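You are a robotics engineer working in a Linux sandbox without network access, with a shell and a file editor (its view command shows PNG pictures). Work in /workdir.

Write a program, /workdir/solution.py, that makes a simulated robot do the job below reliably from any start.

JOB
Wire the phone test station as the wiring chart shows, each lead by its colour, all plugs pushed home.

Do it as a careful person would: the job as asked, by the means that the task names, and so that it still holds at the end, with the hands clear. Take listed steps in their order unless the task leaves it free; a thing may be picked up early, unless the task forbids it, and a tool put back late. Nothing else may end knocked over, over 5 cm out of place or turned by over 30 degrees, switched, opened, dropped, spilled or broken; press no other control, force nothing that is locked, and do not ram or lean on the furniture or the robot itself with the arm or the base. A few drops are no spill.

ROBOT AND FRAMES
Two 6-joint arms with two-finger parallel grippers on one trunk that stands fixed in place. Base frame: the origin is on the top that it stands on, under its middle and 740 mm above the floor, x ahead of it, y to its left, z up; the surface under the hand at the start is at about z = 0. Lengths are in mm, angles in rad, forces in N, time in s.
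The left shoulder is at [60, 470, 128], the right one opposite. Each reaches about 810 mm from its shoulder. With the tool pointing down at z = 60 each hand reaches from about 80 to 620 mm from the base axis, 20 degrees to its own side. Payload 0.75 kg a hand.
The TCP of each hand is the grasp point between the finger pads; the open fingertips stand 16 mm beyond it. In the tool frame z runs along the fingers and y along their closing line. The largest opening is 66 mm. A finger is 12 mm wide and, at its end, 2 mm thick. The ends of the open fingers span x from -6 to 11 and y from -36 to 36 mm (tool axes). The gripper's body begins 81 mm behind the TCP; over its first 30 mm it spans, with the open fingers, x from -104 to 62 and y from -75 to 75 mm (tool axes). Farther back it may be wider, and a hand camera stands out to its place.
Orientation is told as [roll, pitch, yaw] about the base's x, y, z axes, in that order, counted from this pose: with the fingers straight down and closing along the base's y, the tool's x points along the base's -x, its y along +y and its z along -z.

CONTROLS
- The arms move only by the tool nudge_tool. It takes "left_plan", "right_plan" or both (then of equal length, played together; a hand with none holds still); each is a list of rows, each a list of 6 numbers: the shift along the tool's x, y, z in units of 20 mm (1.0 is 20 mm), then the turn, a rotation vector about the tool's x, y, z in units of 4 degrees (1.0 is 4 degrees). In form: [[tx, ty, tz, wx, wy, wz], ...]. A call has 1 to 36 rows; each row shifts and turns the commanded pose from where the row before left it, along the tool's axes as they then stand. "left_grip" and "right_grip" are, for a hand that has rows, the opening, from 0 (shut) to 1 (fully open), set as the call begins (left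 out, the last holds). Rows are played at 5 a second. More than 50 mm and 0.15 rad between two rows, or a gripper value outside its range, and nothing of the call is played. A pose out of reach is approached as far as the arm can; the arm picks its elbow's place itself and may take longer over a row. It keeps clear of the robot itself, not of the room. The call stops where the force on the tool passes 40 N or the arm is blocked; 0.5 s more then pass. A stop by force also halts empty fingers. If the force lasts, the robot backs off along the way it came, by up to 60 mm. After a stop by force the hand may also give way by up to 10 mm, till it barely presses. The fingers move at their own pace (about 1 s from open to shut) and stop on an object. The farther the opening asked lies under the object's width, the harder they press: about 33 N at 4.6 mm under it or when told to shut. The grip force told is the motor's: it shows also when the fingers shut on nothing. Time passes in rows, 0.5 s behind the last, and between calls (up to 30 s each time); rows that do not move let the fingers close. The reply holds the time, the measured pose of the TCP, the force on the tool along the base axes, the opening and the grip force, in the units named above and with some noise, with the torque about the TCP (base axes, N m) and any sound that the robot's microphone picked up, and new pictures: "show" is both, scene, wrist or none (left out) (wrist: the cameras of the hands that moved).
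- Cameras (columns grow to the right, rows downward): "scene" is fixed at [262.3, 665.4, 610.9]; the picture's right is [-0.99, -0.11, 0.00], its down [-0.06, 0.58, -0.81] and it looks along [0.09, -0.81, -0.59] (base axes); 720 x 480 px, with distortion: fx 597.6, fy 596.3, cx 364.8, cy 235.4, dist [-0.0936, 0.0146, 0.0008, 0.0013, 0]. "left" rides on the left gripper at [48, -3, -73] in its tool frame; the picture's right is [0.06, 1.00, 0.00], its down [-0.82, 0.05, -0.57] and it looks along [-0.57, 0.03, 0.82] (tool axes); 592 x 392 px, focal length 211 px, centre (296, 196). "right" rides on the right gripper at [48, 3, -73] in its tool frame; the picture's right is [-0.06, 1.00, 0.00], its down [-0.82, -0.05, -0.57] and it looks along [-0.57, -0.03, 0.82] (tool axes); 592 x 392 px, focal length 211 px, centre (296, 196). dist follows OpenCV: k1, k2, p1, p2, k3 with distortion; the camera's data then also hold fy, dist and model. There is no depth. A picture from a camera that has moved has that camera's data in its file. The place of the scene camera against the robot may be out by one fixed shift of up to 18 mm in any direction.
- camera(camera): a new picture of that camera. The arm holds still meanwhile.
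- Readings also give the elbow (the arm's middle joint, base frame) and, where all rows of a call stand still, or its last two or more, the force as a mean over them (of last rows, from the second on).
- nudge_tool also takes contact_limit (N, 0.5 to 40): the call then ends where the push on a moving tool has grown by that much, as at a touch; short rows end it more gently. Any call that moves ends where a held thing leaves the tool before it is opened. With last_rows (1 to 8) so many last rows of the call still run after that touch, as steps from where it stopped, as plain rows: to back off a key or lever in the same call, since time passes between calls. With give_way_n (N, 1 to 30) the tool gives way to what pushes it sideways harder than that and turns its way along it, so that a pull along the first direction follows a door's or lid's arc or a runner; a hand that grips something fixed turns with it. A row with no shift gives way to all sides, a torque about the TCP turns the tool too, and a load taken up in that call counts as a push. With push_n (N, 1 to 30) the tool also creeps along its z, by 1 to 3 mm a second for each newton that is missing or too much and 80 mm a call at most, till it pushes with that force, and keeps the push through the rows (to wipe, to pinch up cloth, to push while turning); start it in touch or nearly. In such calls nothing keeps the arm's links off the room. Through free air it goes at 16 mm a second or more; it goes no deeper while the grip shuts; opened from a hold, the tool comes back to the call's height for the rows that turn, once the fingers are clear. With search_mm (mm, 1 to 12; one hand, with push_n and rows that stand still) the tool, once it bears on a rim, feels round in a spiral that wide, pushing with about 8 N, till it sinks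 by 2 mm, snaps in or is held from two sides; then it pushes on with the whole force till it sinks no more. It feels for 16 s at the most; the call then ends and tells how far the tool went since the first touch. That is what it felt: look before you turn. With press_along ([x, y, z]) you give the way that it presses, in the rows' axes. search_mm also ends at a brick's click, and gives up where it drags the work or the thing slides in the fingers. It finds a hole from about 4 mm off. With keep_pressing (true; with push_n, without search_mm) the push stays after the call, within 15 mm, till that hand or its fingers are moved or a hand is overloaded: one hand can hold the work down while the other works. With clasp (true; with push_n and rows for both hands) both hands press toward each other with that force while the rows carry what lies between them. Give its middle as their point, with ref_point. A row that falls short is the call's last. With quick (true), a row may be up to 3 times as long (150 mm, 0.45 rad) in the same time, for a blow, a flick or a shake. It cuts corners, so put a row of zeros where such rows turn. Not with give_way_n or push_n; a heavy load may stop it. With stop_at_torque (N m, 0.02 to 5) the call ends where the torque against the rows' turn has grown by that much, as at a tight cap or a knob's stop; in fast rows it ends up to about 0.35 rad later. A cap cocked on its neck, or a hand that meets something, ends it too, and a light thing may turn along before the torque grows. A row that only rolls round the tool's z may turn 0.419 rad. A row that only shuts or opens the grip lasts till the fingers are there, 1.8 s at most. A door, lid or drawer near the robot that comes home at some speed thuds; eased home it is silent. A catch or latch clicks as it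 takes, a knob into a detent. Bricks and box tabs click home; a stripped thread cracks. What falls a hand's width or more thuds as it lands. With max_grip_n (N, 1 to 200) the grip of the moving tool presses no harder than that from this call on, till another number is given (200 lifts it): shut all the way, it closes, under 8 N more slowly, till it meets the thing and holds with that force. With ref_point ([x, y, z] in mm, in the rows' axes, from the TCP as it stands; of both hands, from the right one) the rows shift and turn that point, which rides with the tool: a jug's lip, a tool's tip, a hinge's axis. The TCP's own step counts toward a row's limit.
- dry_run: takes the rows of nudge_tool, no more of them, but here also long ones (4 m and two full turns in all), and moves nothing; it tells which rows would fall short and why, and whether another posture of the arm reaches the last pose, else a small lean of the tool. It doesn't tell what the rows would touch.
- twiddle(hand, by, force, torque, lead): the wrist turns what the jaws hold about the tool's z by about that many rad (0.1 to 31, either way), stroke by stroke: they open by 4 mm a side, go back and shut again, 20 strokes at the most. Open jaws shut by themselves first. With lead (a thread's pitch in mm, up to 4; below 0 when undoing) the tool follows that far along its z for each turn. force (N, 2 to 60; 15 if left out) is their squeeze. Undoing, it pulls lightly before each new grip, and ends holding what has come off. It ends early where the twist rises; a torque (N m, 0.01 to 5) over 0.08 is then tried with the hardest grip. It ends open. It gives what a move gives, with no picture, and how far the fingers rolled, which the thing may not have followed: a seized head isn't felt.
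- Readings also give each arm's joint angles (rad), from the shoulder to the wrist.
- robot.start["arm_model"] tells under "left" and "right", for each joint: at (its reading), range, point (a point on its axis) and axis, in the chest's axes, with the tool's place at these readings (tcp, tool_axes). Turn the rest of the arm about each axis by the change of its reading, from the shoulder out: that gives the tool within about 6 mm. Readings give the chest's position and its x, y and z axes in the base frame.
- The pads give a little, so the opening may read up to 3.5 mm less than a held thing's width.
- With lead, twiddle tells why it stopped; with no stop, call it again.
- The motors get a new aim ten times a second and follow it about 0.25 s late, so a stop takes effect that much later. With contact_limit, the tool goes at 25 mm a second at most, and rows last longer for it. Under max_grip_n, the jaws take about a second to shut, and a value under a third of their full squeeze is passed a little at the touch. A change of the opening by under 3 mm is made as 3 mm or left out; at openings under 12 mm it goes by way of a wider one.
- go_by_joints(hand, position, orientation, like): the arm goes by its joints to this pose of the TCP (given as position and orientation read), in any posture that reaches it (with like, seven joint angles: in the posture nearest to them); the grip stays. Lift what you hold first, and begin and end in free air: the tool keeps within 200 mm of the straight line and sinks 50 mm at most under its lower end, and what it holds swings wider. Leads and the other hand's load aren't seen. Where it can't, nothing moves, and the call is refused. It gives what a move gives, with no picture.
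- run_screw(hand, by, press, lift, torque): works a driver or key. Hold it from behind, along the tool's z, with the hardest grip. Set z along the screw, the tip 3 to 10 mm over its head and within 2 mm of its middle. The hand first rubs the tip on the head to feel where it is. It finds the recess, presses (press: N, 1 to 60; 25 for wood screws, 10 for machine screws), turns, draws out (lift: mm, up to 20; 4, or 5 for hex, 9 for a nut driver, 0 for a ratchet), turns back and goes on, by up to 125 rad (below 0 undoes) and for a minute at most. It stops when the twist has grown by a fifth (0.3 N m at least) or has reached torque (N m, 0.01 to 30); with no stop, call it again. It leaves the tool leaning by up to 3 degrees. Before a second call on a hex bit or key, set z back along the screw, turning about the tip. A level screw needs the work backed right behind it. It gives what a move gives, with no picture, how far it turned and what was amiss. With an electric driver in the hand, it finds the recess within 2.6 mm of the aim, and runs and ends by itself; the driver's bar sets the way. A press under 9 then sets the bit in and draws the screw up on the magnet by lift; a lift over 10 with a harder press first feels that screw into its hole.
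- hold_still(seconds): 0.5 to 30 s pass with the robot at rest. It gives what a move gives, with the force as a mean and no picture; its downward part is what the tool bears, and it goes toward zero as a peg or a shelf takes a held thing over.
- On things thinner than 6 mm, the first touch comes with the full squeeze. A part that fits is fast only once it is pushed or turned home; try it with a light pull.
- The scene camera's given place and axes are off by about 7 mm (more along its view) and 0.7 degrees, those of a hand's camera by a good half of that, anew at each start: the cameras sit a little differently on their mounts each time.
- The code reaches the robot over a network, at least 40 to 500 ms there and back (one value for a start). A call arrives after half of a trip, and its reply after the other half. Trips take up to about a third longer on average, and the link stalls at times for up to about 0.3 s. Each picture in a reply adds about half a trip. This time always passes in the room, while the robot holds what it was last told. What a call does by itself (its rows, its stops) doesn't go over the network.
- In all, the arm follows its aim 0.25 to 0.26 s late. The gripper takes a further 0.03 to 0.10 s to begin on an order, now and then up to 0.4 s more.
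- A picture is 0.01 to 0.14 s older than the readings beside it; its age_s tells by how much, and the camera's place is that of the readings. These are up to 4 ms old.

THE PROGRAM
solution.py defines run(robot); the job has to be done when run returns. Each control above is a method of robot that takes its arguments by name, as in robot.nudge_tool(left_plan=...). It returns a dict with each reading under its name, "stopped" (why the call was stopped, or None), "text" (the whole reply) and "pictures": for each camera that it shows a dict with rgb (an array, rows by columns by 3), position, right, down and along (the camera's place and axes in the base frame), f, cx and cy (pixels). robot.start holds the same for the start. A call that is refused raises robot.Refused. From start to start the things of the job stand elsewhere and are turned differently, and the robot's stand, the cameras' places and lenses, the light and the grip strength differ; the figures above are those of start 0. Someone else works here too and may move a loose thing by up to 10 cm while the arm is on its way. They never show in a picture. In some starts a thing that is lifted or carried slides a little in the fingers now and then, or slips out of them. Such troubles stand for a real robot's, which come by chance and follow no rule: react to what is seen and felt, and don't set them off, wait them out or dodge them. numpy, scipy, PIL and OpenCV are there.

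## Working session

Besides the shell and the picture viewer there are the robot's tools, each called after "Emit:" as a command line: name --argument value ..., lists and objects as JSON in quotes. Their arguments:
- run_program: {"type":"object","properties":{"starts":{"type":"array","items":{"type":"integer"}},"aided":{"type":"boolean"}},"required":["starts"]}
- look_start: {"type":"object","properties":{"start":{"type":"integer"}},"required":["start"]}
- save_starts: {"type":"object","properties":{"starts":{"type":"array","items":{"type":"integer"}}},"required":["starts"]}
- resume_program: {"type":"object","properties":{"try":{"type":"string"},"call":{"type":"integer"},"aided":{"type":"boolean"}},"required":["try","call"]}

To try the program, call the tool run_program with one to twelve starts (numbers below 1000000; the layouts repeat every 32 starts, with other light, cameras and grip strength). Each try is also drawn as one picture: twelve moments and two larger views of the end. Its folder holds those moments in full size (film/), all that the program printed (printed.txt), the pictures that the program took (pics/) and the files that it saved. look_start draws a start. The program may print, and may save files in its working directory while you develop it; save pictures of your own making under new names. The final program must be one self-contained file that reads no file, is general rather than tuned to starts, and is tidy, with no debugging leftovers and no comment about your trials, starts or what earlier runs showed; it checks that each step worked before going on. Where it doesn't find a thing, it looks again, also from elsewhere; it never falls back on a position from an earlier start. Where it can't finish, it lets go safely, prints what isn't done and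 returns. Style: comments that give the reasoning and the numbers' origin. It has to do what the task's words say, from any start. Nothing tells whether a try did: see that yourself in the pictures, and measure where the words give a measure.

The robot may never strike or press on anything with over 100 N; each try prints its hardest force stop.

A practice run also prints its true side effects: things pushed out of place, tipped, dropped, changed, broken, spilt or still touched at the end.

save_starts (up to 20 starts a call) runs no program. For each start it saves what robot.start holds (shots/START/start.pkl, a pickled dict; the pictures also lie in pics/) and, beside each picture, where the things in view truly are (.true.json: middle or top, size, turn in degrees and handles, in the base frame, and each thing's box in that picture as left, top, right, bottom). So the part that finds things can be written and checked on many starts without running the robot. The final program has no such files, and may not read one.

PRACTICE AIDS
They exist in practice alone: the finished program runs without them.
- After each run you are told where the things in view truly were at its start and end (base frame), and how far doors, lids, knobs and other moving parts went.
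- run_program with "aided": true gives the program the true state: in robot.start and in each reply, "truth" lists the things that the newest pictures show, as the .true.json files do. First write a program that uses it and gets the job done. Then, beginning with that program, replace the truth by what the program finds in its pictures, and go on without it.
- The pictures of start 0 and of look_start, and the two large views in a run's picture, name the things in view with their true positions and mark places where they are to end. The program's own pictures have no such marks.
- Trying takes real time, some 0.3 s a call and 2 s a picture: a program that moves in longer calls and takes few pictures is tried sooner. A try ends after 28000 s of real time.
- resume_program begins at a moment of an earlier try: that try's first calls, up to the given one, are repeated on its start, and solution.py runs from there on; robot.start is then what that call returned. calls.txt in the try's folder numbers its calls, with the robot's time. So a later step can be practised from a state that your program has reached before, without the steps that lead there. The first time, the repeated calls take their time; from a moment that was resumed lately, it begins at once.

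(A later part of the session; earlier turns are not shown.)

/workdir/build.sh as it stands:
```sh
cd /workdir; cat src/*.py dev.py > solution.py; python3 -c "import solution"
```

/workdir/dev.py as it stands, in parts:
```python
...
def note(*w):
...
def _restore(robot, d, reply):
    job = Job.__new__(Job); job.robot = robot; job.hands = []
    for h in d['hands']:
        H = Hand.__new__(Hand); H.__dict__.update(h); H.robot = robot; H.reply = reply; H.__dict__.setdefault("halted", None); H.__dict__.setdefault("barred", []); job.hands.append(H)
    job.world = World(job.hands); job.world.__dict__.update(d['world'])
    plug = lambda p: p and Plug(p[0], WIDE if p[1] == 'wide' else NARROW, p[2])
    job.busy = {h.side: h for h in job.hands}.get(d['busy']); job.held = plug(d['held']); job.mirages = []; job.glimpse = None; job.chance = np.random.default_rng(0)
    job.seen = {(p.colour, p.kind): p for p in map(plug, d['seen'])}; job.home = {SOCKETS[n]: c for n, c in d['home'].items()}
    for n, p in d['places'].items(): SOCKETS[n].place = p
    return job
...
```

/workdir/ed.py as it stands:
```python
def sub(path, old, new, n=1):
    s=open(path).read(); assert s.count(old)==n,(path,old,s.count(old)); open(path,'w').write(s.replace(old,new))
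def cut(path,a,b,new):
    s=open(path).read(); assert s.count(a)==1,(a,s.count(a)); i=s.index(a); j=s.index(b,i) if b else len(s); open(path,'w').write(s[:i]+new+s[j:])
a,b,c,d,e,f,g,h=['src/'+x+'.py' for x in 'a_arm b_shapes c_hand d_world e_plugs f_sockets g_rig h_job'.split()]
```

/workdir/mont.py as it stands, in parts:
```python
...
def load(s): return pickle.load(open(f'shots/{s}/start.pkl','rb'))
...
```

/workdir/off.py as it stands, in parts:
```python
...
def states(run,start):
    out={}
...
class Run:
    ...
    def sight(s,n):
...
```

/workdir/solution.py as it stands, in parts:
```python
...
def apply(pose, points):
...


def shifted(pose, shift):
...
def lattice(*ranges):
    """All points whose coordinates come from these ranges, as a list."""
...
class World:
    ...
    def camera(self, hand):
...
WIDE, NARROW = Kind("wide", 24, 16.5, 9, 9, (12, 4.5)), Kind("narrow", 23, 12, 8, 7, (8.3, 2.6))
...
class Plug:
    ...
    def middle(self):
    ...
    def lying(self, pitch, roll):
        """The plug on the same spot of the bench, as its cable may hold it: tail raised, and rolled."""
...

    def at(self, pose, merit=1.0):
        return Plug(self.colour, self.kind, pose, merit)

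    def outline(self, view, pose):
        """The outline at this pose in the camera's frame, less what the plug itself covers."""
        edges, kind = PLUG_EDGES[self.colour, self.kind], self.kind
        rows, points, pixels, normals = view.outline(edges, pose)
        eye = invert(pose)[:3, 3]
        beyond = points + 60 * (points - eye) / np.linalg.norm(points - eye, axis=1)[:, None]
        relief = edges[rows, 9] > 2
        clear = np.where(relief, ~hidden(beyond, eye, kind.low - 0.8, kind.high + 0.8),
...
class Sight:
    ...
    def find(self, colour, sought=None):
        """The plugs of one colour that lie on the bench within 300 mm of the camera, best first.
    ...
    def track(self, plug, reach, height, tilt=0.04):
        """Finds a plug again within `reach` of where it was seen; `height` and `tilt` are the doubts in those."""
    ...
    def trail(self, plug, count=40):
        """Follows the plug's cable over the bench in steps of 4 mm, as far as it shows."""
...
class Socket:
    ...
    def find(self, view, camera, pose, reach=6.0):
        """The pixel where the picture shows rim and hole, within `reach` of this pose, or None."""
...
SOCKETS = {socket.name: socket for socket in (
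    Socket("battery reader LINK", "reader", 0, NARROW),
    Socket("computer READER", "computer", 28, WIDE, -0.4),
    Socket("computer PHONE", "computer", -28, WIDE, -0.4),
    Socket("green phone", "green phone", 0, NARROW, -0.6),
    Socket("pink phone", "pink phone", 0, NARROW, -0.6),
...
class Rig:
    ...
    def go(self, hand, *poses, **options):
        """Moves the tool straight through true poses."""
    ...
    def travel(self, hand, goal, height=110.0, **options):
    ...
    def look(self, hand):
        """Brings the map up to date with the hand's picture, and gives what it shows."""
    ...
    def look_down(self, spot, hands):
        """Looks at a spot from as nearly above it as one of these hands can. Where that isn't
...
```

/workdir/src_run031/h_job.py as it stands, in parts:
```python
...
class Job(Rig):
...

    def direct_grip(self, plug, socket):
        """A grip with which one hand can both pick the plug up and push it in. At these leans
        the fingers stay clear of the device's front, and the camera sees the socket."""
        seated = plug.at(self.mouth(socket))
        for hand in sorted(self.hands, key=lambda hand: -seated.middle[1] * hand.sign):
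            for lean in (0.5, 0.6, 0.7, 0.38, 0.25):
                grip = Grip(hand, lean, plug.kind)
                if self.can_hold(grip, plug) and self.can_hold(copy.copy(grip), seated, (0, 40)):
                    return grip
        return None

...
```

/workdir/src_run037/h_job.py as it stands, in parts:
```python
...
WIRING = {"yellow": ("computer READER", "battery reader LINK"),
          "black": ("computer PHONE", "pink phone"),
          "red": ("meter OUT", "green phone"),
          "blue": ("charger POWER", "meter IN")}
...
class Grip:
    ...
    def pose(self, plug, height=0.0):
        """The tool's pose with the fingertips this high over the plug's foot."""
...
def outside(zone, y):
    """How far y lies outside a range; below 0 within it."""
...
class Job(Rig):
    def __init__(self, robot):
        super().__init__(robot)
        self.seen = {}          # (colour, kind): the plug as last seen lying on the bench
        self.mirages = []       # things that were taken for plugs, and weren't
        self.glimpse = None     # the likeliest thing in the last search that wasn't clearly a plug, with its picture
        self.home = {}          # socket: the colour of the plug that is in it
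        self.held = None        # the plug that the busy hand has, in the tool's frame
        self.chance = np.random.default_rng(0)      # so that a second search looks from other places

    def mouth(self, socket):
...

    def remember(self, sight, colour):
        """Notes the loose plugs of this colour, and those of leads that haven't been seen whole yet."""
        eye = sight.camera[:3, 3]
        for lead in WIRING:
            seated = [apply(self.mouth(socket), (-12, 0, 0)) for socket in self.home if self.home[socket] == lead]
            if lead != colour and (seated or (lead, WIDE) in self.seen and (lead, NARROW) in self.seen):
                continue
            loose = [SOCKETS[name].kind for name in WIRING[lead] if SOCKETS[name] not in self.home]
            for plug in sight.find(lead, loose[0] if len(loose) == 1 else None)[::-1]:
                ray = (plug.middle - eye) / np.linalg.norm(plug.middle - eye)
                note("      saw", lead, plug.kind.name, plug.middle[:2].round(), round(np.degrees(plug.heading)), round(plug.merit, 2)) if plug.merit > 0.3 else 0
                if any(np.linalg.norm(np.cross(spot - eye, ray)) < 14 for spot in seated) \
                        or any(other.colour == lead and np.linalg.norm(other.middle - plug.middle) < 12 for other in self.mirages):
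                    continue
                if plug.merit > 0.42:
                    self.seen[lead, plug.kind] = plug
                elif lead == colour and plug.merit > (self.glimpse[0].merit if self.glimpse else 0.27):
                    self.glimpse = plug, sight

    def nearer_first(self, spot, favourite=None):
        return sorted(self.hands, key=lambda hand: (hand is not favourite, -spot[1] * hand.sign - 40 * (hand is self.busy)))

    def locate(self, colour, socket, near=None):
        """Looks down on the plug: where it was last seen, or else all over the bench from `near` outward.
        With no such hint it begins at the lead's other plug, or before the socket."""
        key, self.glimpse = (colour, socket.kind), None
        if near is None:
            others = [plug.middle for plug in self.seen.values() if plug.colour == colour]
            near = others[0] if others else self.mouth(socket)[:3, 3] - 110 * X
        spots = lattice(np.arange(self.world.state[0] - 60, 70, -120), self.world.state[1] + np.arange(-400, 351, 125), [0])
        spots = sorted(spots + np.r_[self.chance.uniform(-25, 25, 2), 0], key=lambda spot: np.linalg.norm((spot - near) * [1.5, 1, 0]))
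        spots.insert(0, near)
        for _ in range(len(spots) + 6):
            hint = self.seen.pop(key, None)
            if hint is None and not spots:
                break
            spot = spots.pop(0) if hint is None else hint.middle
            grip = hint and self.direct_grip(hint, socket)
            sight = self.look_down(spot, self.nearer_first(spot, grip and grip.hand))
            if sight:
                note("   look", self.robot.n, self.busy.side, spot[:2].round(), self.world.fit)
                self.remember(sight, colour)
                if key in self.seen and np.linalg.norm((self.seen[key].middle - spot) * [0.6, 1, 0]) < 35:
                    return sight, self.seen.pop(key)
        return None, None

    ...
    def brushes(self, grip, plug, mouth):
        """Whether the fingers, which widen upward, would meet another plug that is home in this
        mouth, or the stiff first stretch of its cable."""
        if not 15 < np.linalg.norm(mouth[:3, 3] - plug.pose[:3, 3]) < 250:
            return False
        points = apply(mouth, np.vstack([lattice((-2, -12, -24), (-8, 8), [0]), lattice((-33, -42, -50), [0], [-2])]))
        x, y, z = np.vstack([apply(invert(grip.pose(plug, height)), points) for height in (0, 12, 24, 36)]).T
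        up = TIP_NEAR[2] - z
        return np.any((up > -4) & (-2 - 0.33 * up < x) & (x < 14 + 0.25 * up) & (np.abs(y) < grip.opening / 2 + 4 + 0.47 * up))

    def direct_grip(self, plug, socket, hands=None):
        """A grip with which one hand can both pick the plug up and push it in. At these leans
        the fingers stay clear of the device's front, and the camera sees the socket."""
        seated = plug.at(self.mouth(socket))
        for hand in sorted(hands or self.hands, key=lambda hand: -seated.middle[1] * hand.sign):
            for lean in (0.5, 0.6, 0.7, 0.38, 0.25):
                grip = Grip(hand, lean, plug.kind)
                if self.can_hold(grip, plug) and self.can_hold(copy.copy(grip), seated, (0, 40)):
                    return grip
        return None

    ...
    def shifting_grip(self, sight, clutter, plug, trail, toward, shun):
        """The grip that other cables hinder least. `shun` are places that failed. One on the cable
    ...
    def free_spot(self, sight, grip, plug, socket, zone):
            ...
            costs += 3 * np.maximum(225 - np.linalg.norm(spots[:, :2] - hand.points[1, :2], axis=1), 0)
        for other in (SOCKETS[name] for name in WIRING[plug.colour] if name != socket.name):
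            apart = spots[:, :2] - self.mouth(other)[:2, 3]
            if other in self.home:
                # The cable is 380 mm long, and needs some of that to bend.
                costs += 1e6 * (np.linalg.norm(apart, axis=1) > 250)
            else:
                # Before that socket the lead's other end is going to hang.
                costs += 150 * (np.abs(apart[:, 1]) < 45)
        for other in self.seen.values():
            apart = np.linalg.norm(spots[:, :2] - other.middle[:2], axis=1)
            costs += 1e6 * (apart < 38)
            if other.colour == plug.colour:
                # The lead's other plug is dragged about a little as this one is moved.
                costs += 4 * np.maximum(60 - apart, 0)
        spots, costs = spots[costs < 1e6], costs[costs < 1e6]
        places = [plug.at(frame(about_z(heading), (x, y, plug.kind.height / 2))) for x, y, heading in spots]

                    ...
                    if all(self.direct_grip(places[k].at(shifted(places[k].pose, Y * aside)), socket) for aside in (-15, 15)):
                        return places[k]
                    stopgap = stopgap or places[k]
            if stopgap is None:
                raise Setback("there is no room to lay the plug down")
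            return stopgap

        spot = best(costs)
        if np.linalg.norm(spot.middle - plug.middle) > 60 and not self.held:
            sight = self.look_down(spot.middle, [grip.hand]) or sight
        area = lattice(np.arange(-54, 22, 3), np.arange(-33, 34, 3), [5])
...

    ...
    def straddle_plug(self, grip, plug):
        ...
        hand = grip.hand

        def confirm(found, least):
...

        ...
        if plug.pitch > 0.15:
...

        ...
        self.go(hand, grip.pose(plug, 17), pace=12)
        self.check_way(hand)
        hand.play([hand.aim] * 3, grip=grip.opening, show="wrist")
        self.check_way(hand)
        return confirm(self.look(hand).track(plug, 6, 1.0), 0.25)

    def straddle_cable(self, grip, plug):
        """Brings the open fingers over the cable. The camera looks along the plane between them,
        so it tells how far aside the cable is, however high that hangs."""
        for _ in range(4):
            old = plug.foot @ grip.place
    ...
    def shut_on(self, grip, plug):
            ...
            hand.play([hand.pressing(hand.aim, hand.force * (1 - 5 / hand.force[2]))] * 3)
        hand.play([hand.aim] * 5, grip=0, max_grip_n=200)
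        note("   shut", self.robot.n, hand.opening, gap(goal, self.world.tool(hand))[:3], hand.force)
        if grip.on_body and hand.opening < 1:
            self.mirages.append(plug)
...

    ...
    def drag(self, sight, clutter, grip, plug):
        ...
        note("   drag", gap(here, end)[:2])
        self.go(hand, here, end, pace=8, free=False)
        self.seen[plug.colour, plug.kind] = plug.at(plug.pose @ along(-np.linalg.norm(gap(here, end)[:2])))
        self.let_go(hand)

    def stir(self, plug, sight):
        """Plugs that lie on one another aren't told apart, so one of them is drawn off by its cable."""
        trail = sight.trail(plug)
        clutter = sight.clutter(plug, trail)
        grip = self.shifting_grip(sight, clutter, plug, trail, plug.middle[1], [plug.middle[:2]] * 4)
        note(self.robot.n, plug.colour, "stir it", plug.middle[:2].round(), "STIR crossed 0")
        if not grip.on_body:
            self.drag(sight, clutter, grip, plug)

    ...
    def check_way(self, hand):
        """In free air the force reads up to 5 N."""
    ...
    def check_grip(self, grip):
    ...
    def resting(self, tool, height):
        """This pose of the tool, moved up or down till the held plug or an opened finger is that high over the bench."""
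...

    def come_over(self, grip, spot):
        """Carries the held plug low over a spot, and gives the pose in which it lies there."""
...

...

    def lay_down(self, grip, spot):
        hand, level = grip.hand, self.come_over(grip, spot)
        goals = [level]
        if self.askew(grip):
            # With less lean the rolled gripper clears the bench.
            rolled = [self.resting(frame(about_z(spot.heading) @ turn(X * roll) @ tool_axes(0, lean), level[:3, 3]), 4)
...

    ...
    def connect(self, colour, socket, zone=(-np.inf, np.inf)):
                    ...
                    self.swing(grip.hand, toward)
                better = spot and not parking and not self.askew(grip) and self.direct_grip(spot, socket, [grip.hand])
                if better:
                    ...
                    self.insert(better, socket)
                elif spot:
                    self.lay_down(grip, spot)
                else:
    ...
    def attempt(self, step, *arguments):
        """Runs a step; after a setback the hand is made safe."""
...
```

```bash
cd /workdir && python3 - <<'E'
import json,glob,re
import numpy as np
for s in range(32):
    T={}
    for f in glob.glob(f'shots/{s}/pics/*.true.json'):
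        d=json.load(open(f))
        for t in (d if isinstance(d,list) else d.get('things',d)): T[t['name']]=t
    if s==0: print(list(T))
    g=[t for n,t in T.items() if 'green' in n and 'phone' in n]
    gy=g[0]['centre'][1] if g else np.nan
    ys={c:[T[f'{k} {c} plug']['centre'] for k in ('wide','narrow') if f'{k} {c} plug' in T] for c in ('black','yellow','blue','red')}
    print(s, gy, g and g[0]['centre'][0], *[f"{c}:{[(int(p[0]),int(p[1]-gy)) for p in v]}" for c,v in ys.items()])
E
```

```text
['yellow test lead', 'wide yellow plug', 'narrow yellow plug', 'black test lead', 'wide black plug', 'narrow black plug', 'red test lead', 'wide red plug', 'narrow red plug', 'blue test lead', 'wide blue plug', 'narrow blue plug', 'wiring chart']Traceback (most recent call last):
  File "<stdin>", line 12, in <module>
ValueError: cannot convert float NaN to integer
```

```bash
cd /workdir && python3 - <<'E'
import glob,pickle,re
import numpy as np
seen=set()
for f in sorted(glob.glob('runs/0[23]*_start*/states.pk'))[::-1]:
    s=int(re.search(r'start(\d+)',f).group(1))
    if s%32 in seen: continue
    try:
        with open(f,'rb') as g:
            for _ in range(20): n,st=pickle.load(g)
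        w=st['world']['state'][:2]
        with open(f.replace('states','log'),'rb') as g:
            o=pickle.load(g)[2]
        T={t['name']:t for t in o['truth']}
    except Exception as e:
        continue
    seen.add(s%32)
    ys={c:[T[f'{k} {c} plug']['centre'] for k in ('wide','narrow') if f'{k} {c} plug' in T] for c in ('black','red')}
    print(s%32, w.round(), *[f"{c}:{[(int(p[0]),int(p[1]-w[1])) for p in v]}" for c,v in ys.items()])
E
```

```text
24 [444.  10.] black:[(360, 260), (317, 204)] red:[(286, -152), (321, -213)]
23 [292. -38.] black:[(229, 240), (213, 172)] red:[(164, -138), (199, -198)]
22 [293.  65.] black:[(189, 263), (226, 204)] red:[(193, -196), (189, -266)]
21 [441.  12.] black:[(374, 224), (333, 168)] red:[(282, -62), (311, -125)]
20 [439.  11.] black:[(342, 237), (299, 181)] red:[(313, -118), (303, -187)]
18 [439.  12.] black:[(373, 225), (353, 158)] red:[(322, -138), (319, -208)]
12 [440. -91.] black:[(368, 296), (398, 233)] red:[(280, -140), (240, -197)]
8 [388.  57.] black:[(332, 226), (301, 164)] red:[]
7 [342.  10.] black:[(283, 288), (262, 221)] red:[(137, -145), (165, -210)]
6 [390.  57.] black:[(280, 237), (261, 170)] red:[(320, -167), (305, -235)]
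5 [443.   6.] black:[(369, 285), (401, 223)] red:[(272, -125), (271, -195)]
4 [340.  10.] black:[(287, 305), (290, 235)] red:[(285, -181), (282, -251)]
29 [341.  11.] black:[(237, 213), (252, 145)] red:[(201, -70), (219, -138)]
27 [339.  12.] black:[(265, 212), (264, 142)] red:[(222, -220), (239, -270)]
25 [340. -40.] black:[(254, 290), (289, 229)] red:[(178, -59), (157, -126)]
17 [443. -38.] black:[(368, 256), (351, 196)] red:[(292, -54), (279, -122)]
16 [345.  12.] black:[(234, 242), (230, 172)] red:[(269, -190), (290, -257)]
15 [291.   9.] black:[(235, 315), (256, 249)] red:[(131, -127), (114, -199)]
11 [343.  12.] black:[(254, 283), (247, 213)] red:[(236, -178), (229, -240)]
19 [395.  10.] black:[(311, 294), (293, 226)] red:[(246, -124), (230, -192)]
14 [338.   9.] black:[(239, 274), (183, 221)] red:[(208, -135), (228, -202)]
13 [339.  10.] black:[(245, 261), (263, 193)] red:[(301, -196), (256, -247)]
10 [395. -35.] black:[(327, 214), (292, 154)] red:[(304, -157), (266, -217)]
9 [342.  62.] black:[(263, 243), (255, 174)] red:[(299, -137), (296, -206)]
3 [341.  10.] black:[(279, 325), (269, 256)] red:[(216, -190), (226, -259)]
2 [344.  15.] black:[(288, 284), (277, 215)] red:[(203, -206), (243, -264)]
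1 [338.   9.] black:[(270, 289), (247, 223)] red:[(225, -187), (249, -253)]
0 [444. -40.] black:[(391, 244), (399, 174)] red:[(260, -65), (261, -135)]
30 [388. -40.] black:[(304, 280), (268, 220)] red:[(232, -54), (251, -121)]
31 [394. -34.] black:[(287, 228), (291, 158)] red:[(203, -65), (202, -135)]
28 [396. -43.] black:[(310, 271), (287, 205)] red:[(262, -141), (298, -202)]
26 [388. -42.] black:[(335, 267), (298, 207)] red:[(327, -159), (322, -229)]
```

```bash
cd /workdir && grep -n -B6 -A14 "   lean" runs/037_start*/notes.txt | grep -v "saw\|down\|look" | cut -c10-190 | head -90
```

```text
start104/notes.txt-201-   pull 6
start104/notes.txt-202-   hover 196 0.94 [ 0.1  0.1  0.  -0.1 -0.3 -0.1] (135, 149)
start104/notes.txt-203-   hover 199 0.99 [ 0.1  0.  -0.6  0.1 -0.3 -0. ] (25, 26)
start104/notes.txt-205-   shut 202 15.9 [-1.1 -0.5  1.4] [-0.3 -0.7  5.9]
start104/notes.txt-206-   free 203 271 0.0
start104/notes.txt:207:   lean 207 0.5 16.6 4.9
start104/notes.txt-212-   shut 214 15.9 [1.2 3.5 0.1] [-1.  -1.8  2. ]
start104/notes.txt-213-   free 215 259 0.0
start104/notes.txt-214-   held 216 0.74 [  1.4  -0.2   1.5  -0.  -11.8   0.4]
start104/notes.txt-215-   socket 217 0.88 (43, 47) [-0.2 -0.1]
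start104/notes.txt-216-   socket 218 0.89 (42, 49) [-0.  0.]
start104/notes.txt-217-   peck (0, 0)
start104/notes.txt-218-      nose [-3.5  0.5  0.5] [-2.  -2.9 -0.2]
start104/notes.txt-219-      load 220 [ 3.2 -1.4  1. ] [-8.  -2.8  1.4] None
start104/notes.txt-220-      wiggle [3.4 0.2 0.5] [-7.9 -2.5  1.7] None
start104/notes.txt-221-      push 9 [3.5 0.2 0.4] [-12.4  -4.7   0.5]  None

start116/notes.txt-188-   hover 174 0.88 [ 0.4  0.4 -0.1  0.8  0.6  0.1] (280, 346)
start116/notes.txt-189-   hover 177 0.97 [-0.5  0.2  0.6 -0.8  0.8 -0.2] (88, 102)
start116/notes.txt-192-   shut 181 11.3 [ 0.4  0.5 -0.2] [ 0.1 -0.8  8. ]
start116/notes.txt-193-   free 182 172 0.0
start116/notes.txt:194:   lean 186 0.5 12.2 3.4
start116/notes.txt-199-   shut 193 11.3 [3.4 2.7 0.6] [-0.5 -0.7  2.2]
start116/notes.txt-200-   free 194 164 0.0
start116/notes.txt-201-   held 195 0.79 [  5.   -0.2   3.2   0.1 -19.2  -0.1]
start116/notes.txt-202-   held 196 0.78 [  4.9  -0.1   3.    0.  -18.4   0.1]
start116/notes.txt-203-SETBACK 196 the plug doesn't sit well in the fingers
start116/notes.txt-206-202 blue meter IN [ 336. -146.] 55 merit 0.82 crossed 0 ('right', 0.38) 
start116/notes.txt-207-   pull 6
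start116/notes.txt-208-   hover 203 0.97 [ 0.6  0.5  0.  -0.2  0.7  0.1] (192, 250)

start116/notes.txt-246-   pull 6
start116/notes.txt-247-   hover 232 0.81 [ 0.2 -1.1  0.1 -1.4  1.  -0. ] (205, 273)
start116/notes.txt-248-   hover 235 0.66 [-0.2  0.3  0.4  1.2 -0.5  0.1] (39, 78)
start116/notes.txt-250-   shut 238 11.3 [ 0.2  0.3 -0.3] [-0.5  1.   5.8]
start116/notes.txt-251-   free 239 171 0.0
start116/notes.txt:252:   lean 243 0.7 12.2 3.5
start116/notes.txt-254-   shut 246 11.3 [ 1.3  0.  -0.2] [-0.3  0.9  4.2]
start116/notes.txt-255-   free 247 159 0.0
start116/notes.txt-256-   held 248 0.8 [  3.   -0.    2.8   0.1 -13.6  -0.2]
start116/notes.txt-257-SETBACK 248 the plug sits too askew in the fingers
start116/notes.txt-261-255 black pink phone [328. -47.] -31 merit 0.5 crossed 115 ('right', 0.5) 
start116/notes.txt-262-   pull 6
start116/notes.txt-263-   hover 256 0.66 [ 5.3 -4.6  0.5 17.2 22.8 -4.3] (169, 194)
start116/notes.txt-264-   hover 259 0.3 [-4.1  3.8  0.8  3.7 -2.6  3.5] (38, 38)
```

```bash
cd /workdir && python3 sm.py 037 100 101 102 103 104 | fold -w 230; python3 sm.py 031 86 | fold -w 230;  python3 sm.py 030 54 | fold -w 230
```

```text
== 100 | S blue/yellow| PASS blue red -276| 22 B>IN c0 P shift| 47 B>POWER c0 P shift| 65 R>OUT c0 +| PASS black yellow 18| 93 K>pink c0 +| 120 K>PHONE c50 P shift w16.6| 140 Y>READER c0 +| 162 Y>battery c0 +| 186 K>PHONE c0 +| 21
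2 R>green c0 +| 256 B>IN c0 +| 282 B>POWER c0 +
== 101 | S yellow/black| PASS blue red -225| 20 B>IN c0 P shift| 42 B>POWER c0 +| 69 R>OUT c0 +| PASS yellow black 324| 98 Y>READER c0 P shift| 116 Y>battery c0 P shift| 136 K>pink c0 shift| 152 K>pink c0 shift| 170 K>pink c0 +| 1
95 K>PHONE c0 +| 219 Y>battery c0 +| 245 Y>READER c80 +| 271 R>green c137 +| 305 B>IN c0 +| I 335 pink 0.32 -1.8 -2| I 336 pink 0.24 -1.9 -3
== 102 | S | PASS blue red -217| 20 B>IN c0 P shift| 38 B>POWER c0 +| 63 R>OUT c0 +| PASS black yellow 80| 90 K>pink c0 +| 115 K>PHONE c0 P shift| 134 Y>READER c0 +| 155 Y>battery c0 +| 181 K>PHONE c0 +| 204 R>green c0 shift| 221 
R>green c0 +| 243 B>IN c0 +| I 273 pink 0.41 -1.3 0
== 103 | S | PASS blue red -233| 20 B>IN c0 P shift| 38 B>POWER c0 +| 63 R>OUT c0 +| PASS black yellow 40| 92 K>pink c0 +| 119 K>PHONE c0 P shift| 139 Y>READER c0 +| 164 Y>battery c0 +| 186 K>PHONE c0 +| 209 R>green c0 +| 245 B>IN
 c0 +
== 104 | S red/blue| PASS yellow black 315| 21 Y>READER c0 P shift| 41 Y>battery c0 - +| PASS red blue 40| 80 R>OUT c0 P shift| 97 R>green c0 +| 128 B>IN c0 !140 stopped in row 4 (right hand): the| 143 B>IN c0 +| 166 B>POWER c0 +|
 193 R>OUT c0 shift - +| 247 K>pink c4 +| 277 K>PHONE c6 +| 303 Y>READER c239 +| I 331 PHONE 0.47 0.2 0| I 332 PHONE 0.57 0.2 0
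== 86 | S yellow/blue| PASS yellow black 368| 22 Y>READER c0 P shift| 39 Y>battery c0 P shift| PASS blue red -233| 46 B>IN c0 P shift| 68 B>POWER c0 P shift| 87 R>OUT c0 +| 111 R>green c0 shift| 127 R>green c0 +| 154 B>POWER c0 +|
 179 B>IN c0 +| 206 K>pink c0 +| 236 K>PHONE c0 +| 263 Y>READER c0 +| 286 Y>battery c0 shift| 302 Y>battery c0 w6.8| 316 Y>battery c2 w6.8| 333 Y>battery c0 w6.8| 348 Y>battery c97 w6.8| 363 Y>battery c6 w6.8| 378 Y>battery c10 w6
.8 !458 left hand out of reach, approached as
```

```bash
cd /workdir && grep -n "" runs/037_start119/notes.txt | sed -n '/213 blue/,/SETBACK 222/p' | cut -c1-170; python3 tr.py 037 119 150 225 | cut -c1-200 | head -40
```

```text
214:213 blue meter IN [ 231. -326.] 4 merit 0.83 crossed 6 None 
215:   shift grip right 0.3 [-10.   0.] 11.4 41
216:   spot [ 166. -215.] -23
217:   pull 6
218:   hover 214 0.93 [-0.3  0.3  0.1 -0.   0.1 -0.2] (81, 85)
219:   hover 217 0.99 [ 7.7 -8.9  0.5  2.7  0.8 -6. ] (35, 37)
220:   down [1.1 0.2 6. ] [-12.6  -4.3  28. ]
221:   shut 222 0.0 [2.4 4.9 7. ] [-4.5  0.2  9. ]
222:SETBACK 222 the fingers are 0.0 mm apart on a thing 12 mm wide
Kw
Kn
Yw
Yn
Bw 156:(280,-315,40;0)
Bn 160:(218,-339,8;0) 161:(229,-342,4;0) 162:(240,-348,4;0) 170:(215,-324,10;0) 172:(234,-333,4;0) 180:(200,-291,10;0) 182:(233,-309,4;0) 188:(243,-317,4;0) 190:(209,-275,6;0) 192:(259,-326,4;0) 201:(
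Rw
Rn
```

```bash
cd /workdir && python3 - <<'E'
from ed import *
# --- no change of lean in the hand
cut(h,'    def come_over(self, grip, spot):','        goals = [level]','''    def lay_down(self, grip, spot):
        hand, level = grip.hand, self.resting(grip.pose(spot), 2)
        self.travel(hand, shifted(level, 14 * Z), 85)
        self.check_grip(grip)
''')
cut(h,'                better = spot and not parking','                    self.lay_down(grip, spot)','                if spot:\n')
sub(h,'def direct_grip(self, plug, socket, hands=None):','def direct_grip(self, plug, socket):')
sub(h,'sorted(hands or self.hands, key','sorted(self.hands, key')
sub(h,'grip=0, max_grip_n=200)','grip=0)')
# --- mirages
sub(h,'if grip.on_body and hand.opening < 1:','if grip.on_body and hand.opening < 1 and plug.merit < 0.7:')
# --- sightings
cut(h,'    def remember(self, sight, colour):','    def nearer_first','''    def plausible(self, plug, sight):
        """Whether a sighting is neither a plug that is home nor a known mirage. Beside the leads' part of the
        bench lie cells, a cloth and a dark mat, whose edges pass for plugs with a merit of up to 0.6."""
        eye = sight.camera[:3, 3]
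        ray = (plug.middle - eye) / np.linalg.norm(plug.middle - eye)
        seated = [apply(self.mouth(socket), -12 * X) for socket in self.home if self.home[socket] == plug.colour]
        stray = outside((-470, 350 if plug.colour == "black" else 440), plug.middle[1] - self.world.state[1]) > 0
        return not (stray and plug.merit < 0.7
                    or any(np.linalg.norm(np.cross(spot - eye, ray)) < 14 for spot in seated)
                    or any(other.colour == plug.colour and other.distance(plug) < 12 for other in self.mirages))

    def remember(self, sight, colour):
        """Notes the loose plugs of this colour, and those of leads that haven't been seen whole yet."""
        for lead in WIRING:
            loose = [SOCKETS[name].kind for name in WIRING[lead] if SOCKETS[name] not in self.home]
            if lead != colour and (len(loose) < 2 or all((lead, kind) in self.seen for kind in loose)):
                continue
            found, doubles = {}, []
            for plug in sight.find(lead, loose[0] if len(loose) == 1 else None):
                note("      saw", lead, plug.kind.name, plug.middle[:2].round(), round(np.degrees(plug.heading)), round(plug.merit, 2)) if plug.merit > 0.3 else 0
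                if not self.plausible(plug, sight):
                    continue
                if plug.merit <= 0.42:
                    if lead == colour and plug.merit > (self.glimpse[0].merit if self.glimpse else 0.27):
                        self.glimpse = plug, sight
                elif plug.kind not in loose or found.setdefault((lead, plug.kind), plug).distance(plug) > 25:
                    doubles.append(plug)
            # A tilted plug looks like one of the other kind, though not clearly so.
            for plug in (plug.as_other_kind() for plug in doubles if lead == colour and plug.merit < 0.7):
                if plug.kind in loose and (lead, plug.kind) not in self.seen:
                    note("      relabel", plug.kind.name) if (lead, plug.kind) not in found else 0
                    found.setdefault((lead, plug.kind), plug)
            self.seen.update(found)

''')
sub(e,'''    def at(self, pose, merit=1.0):
        return Plug(self.colour, self.kind, pose, merit)
''','''    def at(self, pose, merit=1.0):
        return Plug(self.colour, self.kind, pose, merit)

    def as_other_kind(self):
        other = Plug(self.colour, NARROW if self.kind is WIDE else WIDE, self.pose)
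        return other.at(other.lying(0, 0).pose, self.merit)

    def distance(self, other):
        return np.linalg.norm(self.middle - other.middle)
''')
sub(h,'sight = self.look_down(spot, self.nearer_first(spot, grip and grip.hand))','sight = self.attempt(self.look_down, spot, self.nearer_first(spot, grip and grip.hand))')
sub(h,'if np.linalg.norm(spot.middle - plug.middle) > 60 and not self.held:','if spot.distance(plug) > 60 and not self.held:')
# --- stir only what has a cable
sub(h,'''        trail = sight.trail(plug)
        clutter = sight.clutter(plug, trail)
        grip = self.shifting_grip(sight, clutter, plug, trail, plug.middle[1], [plug.middle[:2]] * 4)
''','''        trail = sight.trail(plug)
        if len(trail) < 20:
            return      # with less than 80 mm of cable to show, it may be anything
        clutter = sight.clutter(plug, trail)
        grip = self.shifting_grip(sight, clutter, plug, trail, plug.middle[1], [plug.middle[:2]] * 4)
''')
# --- bold after a drag
sub(h,'''        self.home = {}  ''','''        self.dragged = set()    # (colour, kind) of the plugs that have been drawn back by the cable
        self.home = {}  ''')
sub(h,'''        mouth, or the stiff first stretch of its cable."""''','''        mouth, or the stiff first stretch of its cable. That does give a little, so it no longer
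        counts once the plug couldn't be drawn away from there."""''')
sub(h,'''        points = apply(mouth, np.vstack([lattice((-2, -12, -24), (-8, 8), [0]), lattice((-33, -42, -50), [0], [-2])]))
''','''        cable = [] if (plug.colour, plug.kind) in self.dragged else (-33, -42, -50)
        points = apply(mouth, np.vstack([lattice((-2, -12, -24), (-8, 8), [0]), lattice(cable, [0], [-2])]))
''')
sub(h,'''        self.go(hand, here, end, pace=8, free=False)
''','''        self.go(hand, here, end, pace=8, free=False)
        self.dragged.add((plug.colour, plug.kind))
''')
sub('dev.py','job.mirages = [];','job.mirages = []; job.dragged = set();')
# --- graded shadow
sub(h,'''                costs += 150 * (np.abs(apart[:, 1]) < 45)
''','''                costs += 5 * np.clip(55 - np.abs(apart[:, 1]), 0, 40) * np.clip((170 + apart[:, 0]) / 70, 0.3, 1)
''')
# --- follow a plug that gives way
sub(h,'''        self.check_way(hand)
        return confirm(self.look(hand).track(plug, 6, 1.0), 0.25)
''','''        self.check_way(hand)
        # Where one of those cables is the plug's own, the plug moves with it.
        for last in (False, False, True):
            old, plug = plug, confirm(self.look(hand).track(plug, 6, 1.0), 0.25)
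            if last or np.linalg.norm((plug.middle - old.middle)[:2]) < 5:
                return plug
            self.go(hand, grip.pose(plug, 17), pace=12, show="wrist")
            self.check_way(hand)
''')
E
sh build.sh; sed -n '/def connect/,/keeping the leads apart/p' src/h_job.py | tail -32; python3 -c "
import solution as s, numpy as np
print(s.lattice([], [0], [-2]).shape)"
```

```text
                    if not grip.on_body:
                        self.drag(sight, clutter, grip, plug)
                        continue
                    spot = self.free_spot(sight, grip, plug, socket, zone)
                    note("   spot", spot.middle[:2].round(), round(np.degrees(spot.heading)))
                    if parking and outside(zone, spot.middle[1]) > max(12, outside(zone, plug.middle[1]) - 25):
                        self.seen[colour, socket.kind] = plug
                        return      # the zone is out of reach
                pull = self.pull_for(sight, clutter, grip, plug)
                note("   pull", round(pull))
                self.take(grip, plug)
                self.lift(grip, pull)
                if spot is None and (grip.shallow or self.askew(grip)):
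                    spot = self.free_spot(sight, grip, plug, socket, zone)
                toward = spot.middle if spot else mouth - 100 * X
                if np.isfinite(zone).any() and abs(toward[1] - plug.middle[1]) > 80:
                    self.swing(grip.hand, toward)
                if spot:
                    self.lay_down(grip, spot)
                else:
                    self.insert(grip, socket)
            except Setback as setback:
                note("SETBACK", self.robot.n, setback)
                if self.held:
                    near = (self.world.tool(self.busy) @ self.held.pose)[:3, 3]
                elif grip:
                    shun.append((plug.foot @ grip.place)[:2, 3])
                self.recover()
                if grip is None:
                    return      # work on the other plugs may yet bring this one within reach

    # ------------------------------------------------------------ keeping the leads apart
(0, 3)
```

```bash
cd /workdir && grep -n "spot\|pass\|PARK\|blue m\|blue c" runs/037_start119/notes.txt | head -20 | cut -c1-170; python3 tr.py 037 119 55 155 | grep "^B\|^R" | cut -c1-700
```

```text
18:pass yellow black 240
28:21 yellow computer READER [183.  79.] -28 merit 0.89 crossed 0 None PARK [240.  inf]
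30:   spot [197. 287.] 23
42:38 yellow battery reader LINK [146.  44.] -51 merit 0.84 crossed 58 None PARK [240.  inf]
44:   spot [215. 254.] 46
61:pass blue red -269
69:60 blue meter IN [257. -55.] -17 merit 0.84 crossed 0 None PARK [ -inf -269.]
71:   spot [ 195. -293.] 0
88:80 blue charger POWER [238. -69.] 32 merit 0.86 crossed 0 ('right', 0.5) 
160:153 blue meter IN [ 243. -322.] 29 merit 0.65 crossed 59 None 
168:163 blue meter IN [ 238. -347.] 15 merit 0.85 crossed 0 None 
176:173 blue meter IN [ 234. -333.] 10 merit 0.85 crossed 0 None 
187:184 blue meter IN [ 238. -312.] 15 merit 0.77 crossed 26 None 
197:194 blue meter IN [ 258. -326.] 6 merit 0.8 crossed 114 None 
206:204 blue meter IN [ 235. -318.] 12 merit 0.78 crossed 82 None 
214:213 blue meter IN [ 231. -326.] 4 merit 0.83 crossed 6 None 
216:   spot [ 166. -215.] -23
249:SETBACK 245 stopped in row 5 (right hand): the force on the tool passed its limit at 52 N (the readings are from after the stop); the commanded pose is now the measur
261:   spot [196.  35.] 0
406:SETBACK 401 stopped in row 5 (right hand): the force on the tool passed its limit at 47 N (the readings are from after the stop); the commanded pose is now the measur
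Bw 72:(260,-19,10;0) 73:(239,-69,5;0) 95:(268,-314,40;0)
Bn 73:(199,-293,18;0) 75:(199,-294,6;0) 90:(202,-317,9;0) 94:(216,-315,4;0) 95:(230,-318,4;0) 100:(242,-323,4;0)
Rw 118:(254,-190,40;0) 141:(280,-191,40;0)
Rn 119:(228,-248,4;0) 141:(234,-1,40;0) 144:(275,0,40;0)
```

```bash
cd /workdir && python3 - <<'E'
from ed import *
sub(h,'5 * np.clip(55 - np.abs(apart[:, 1]), 0, 40)','4 * np.clip(65 - np.abs(apart[:, 1]), 0, 45)')
E
sh build.sh
```

```text
(no output)
```

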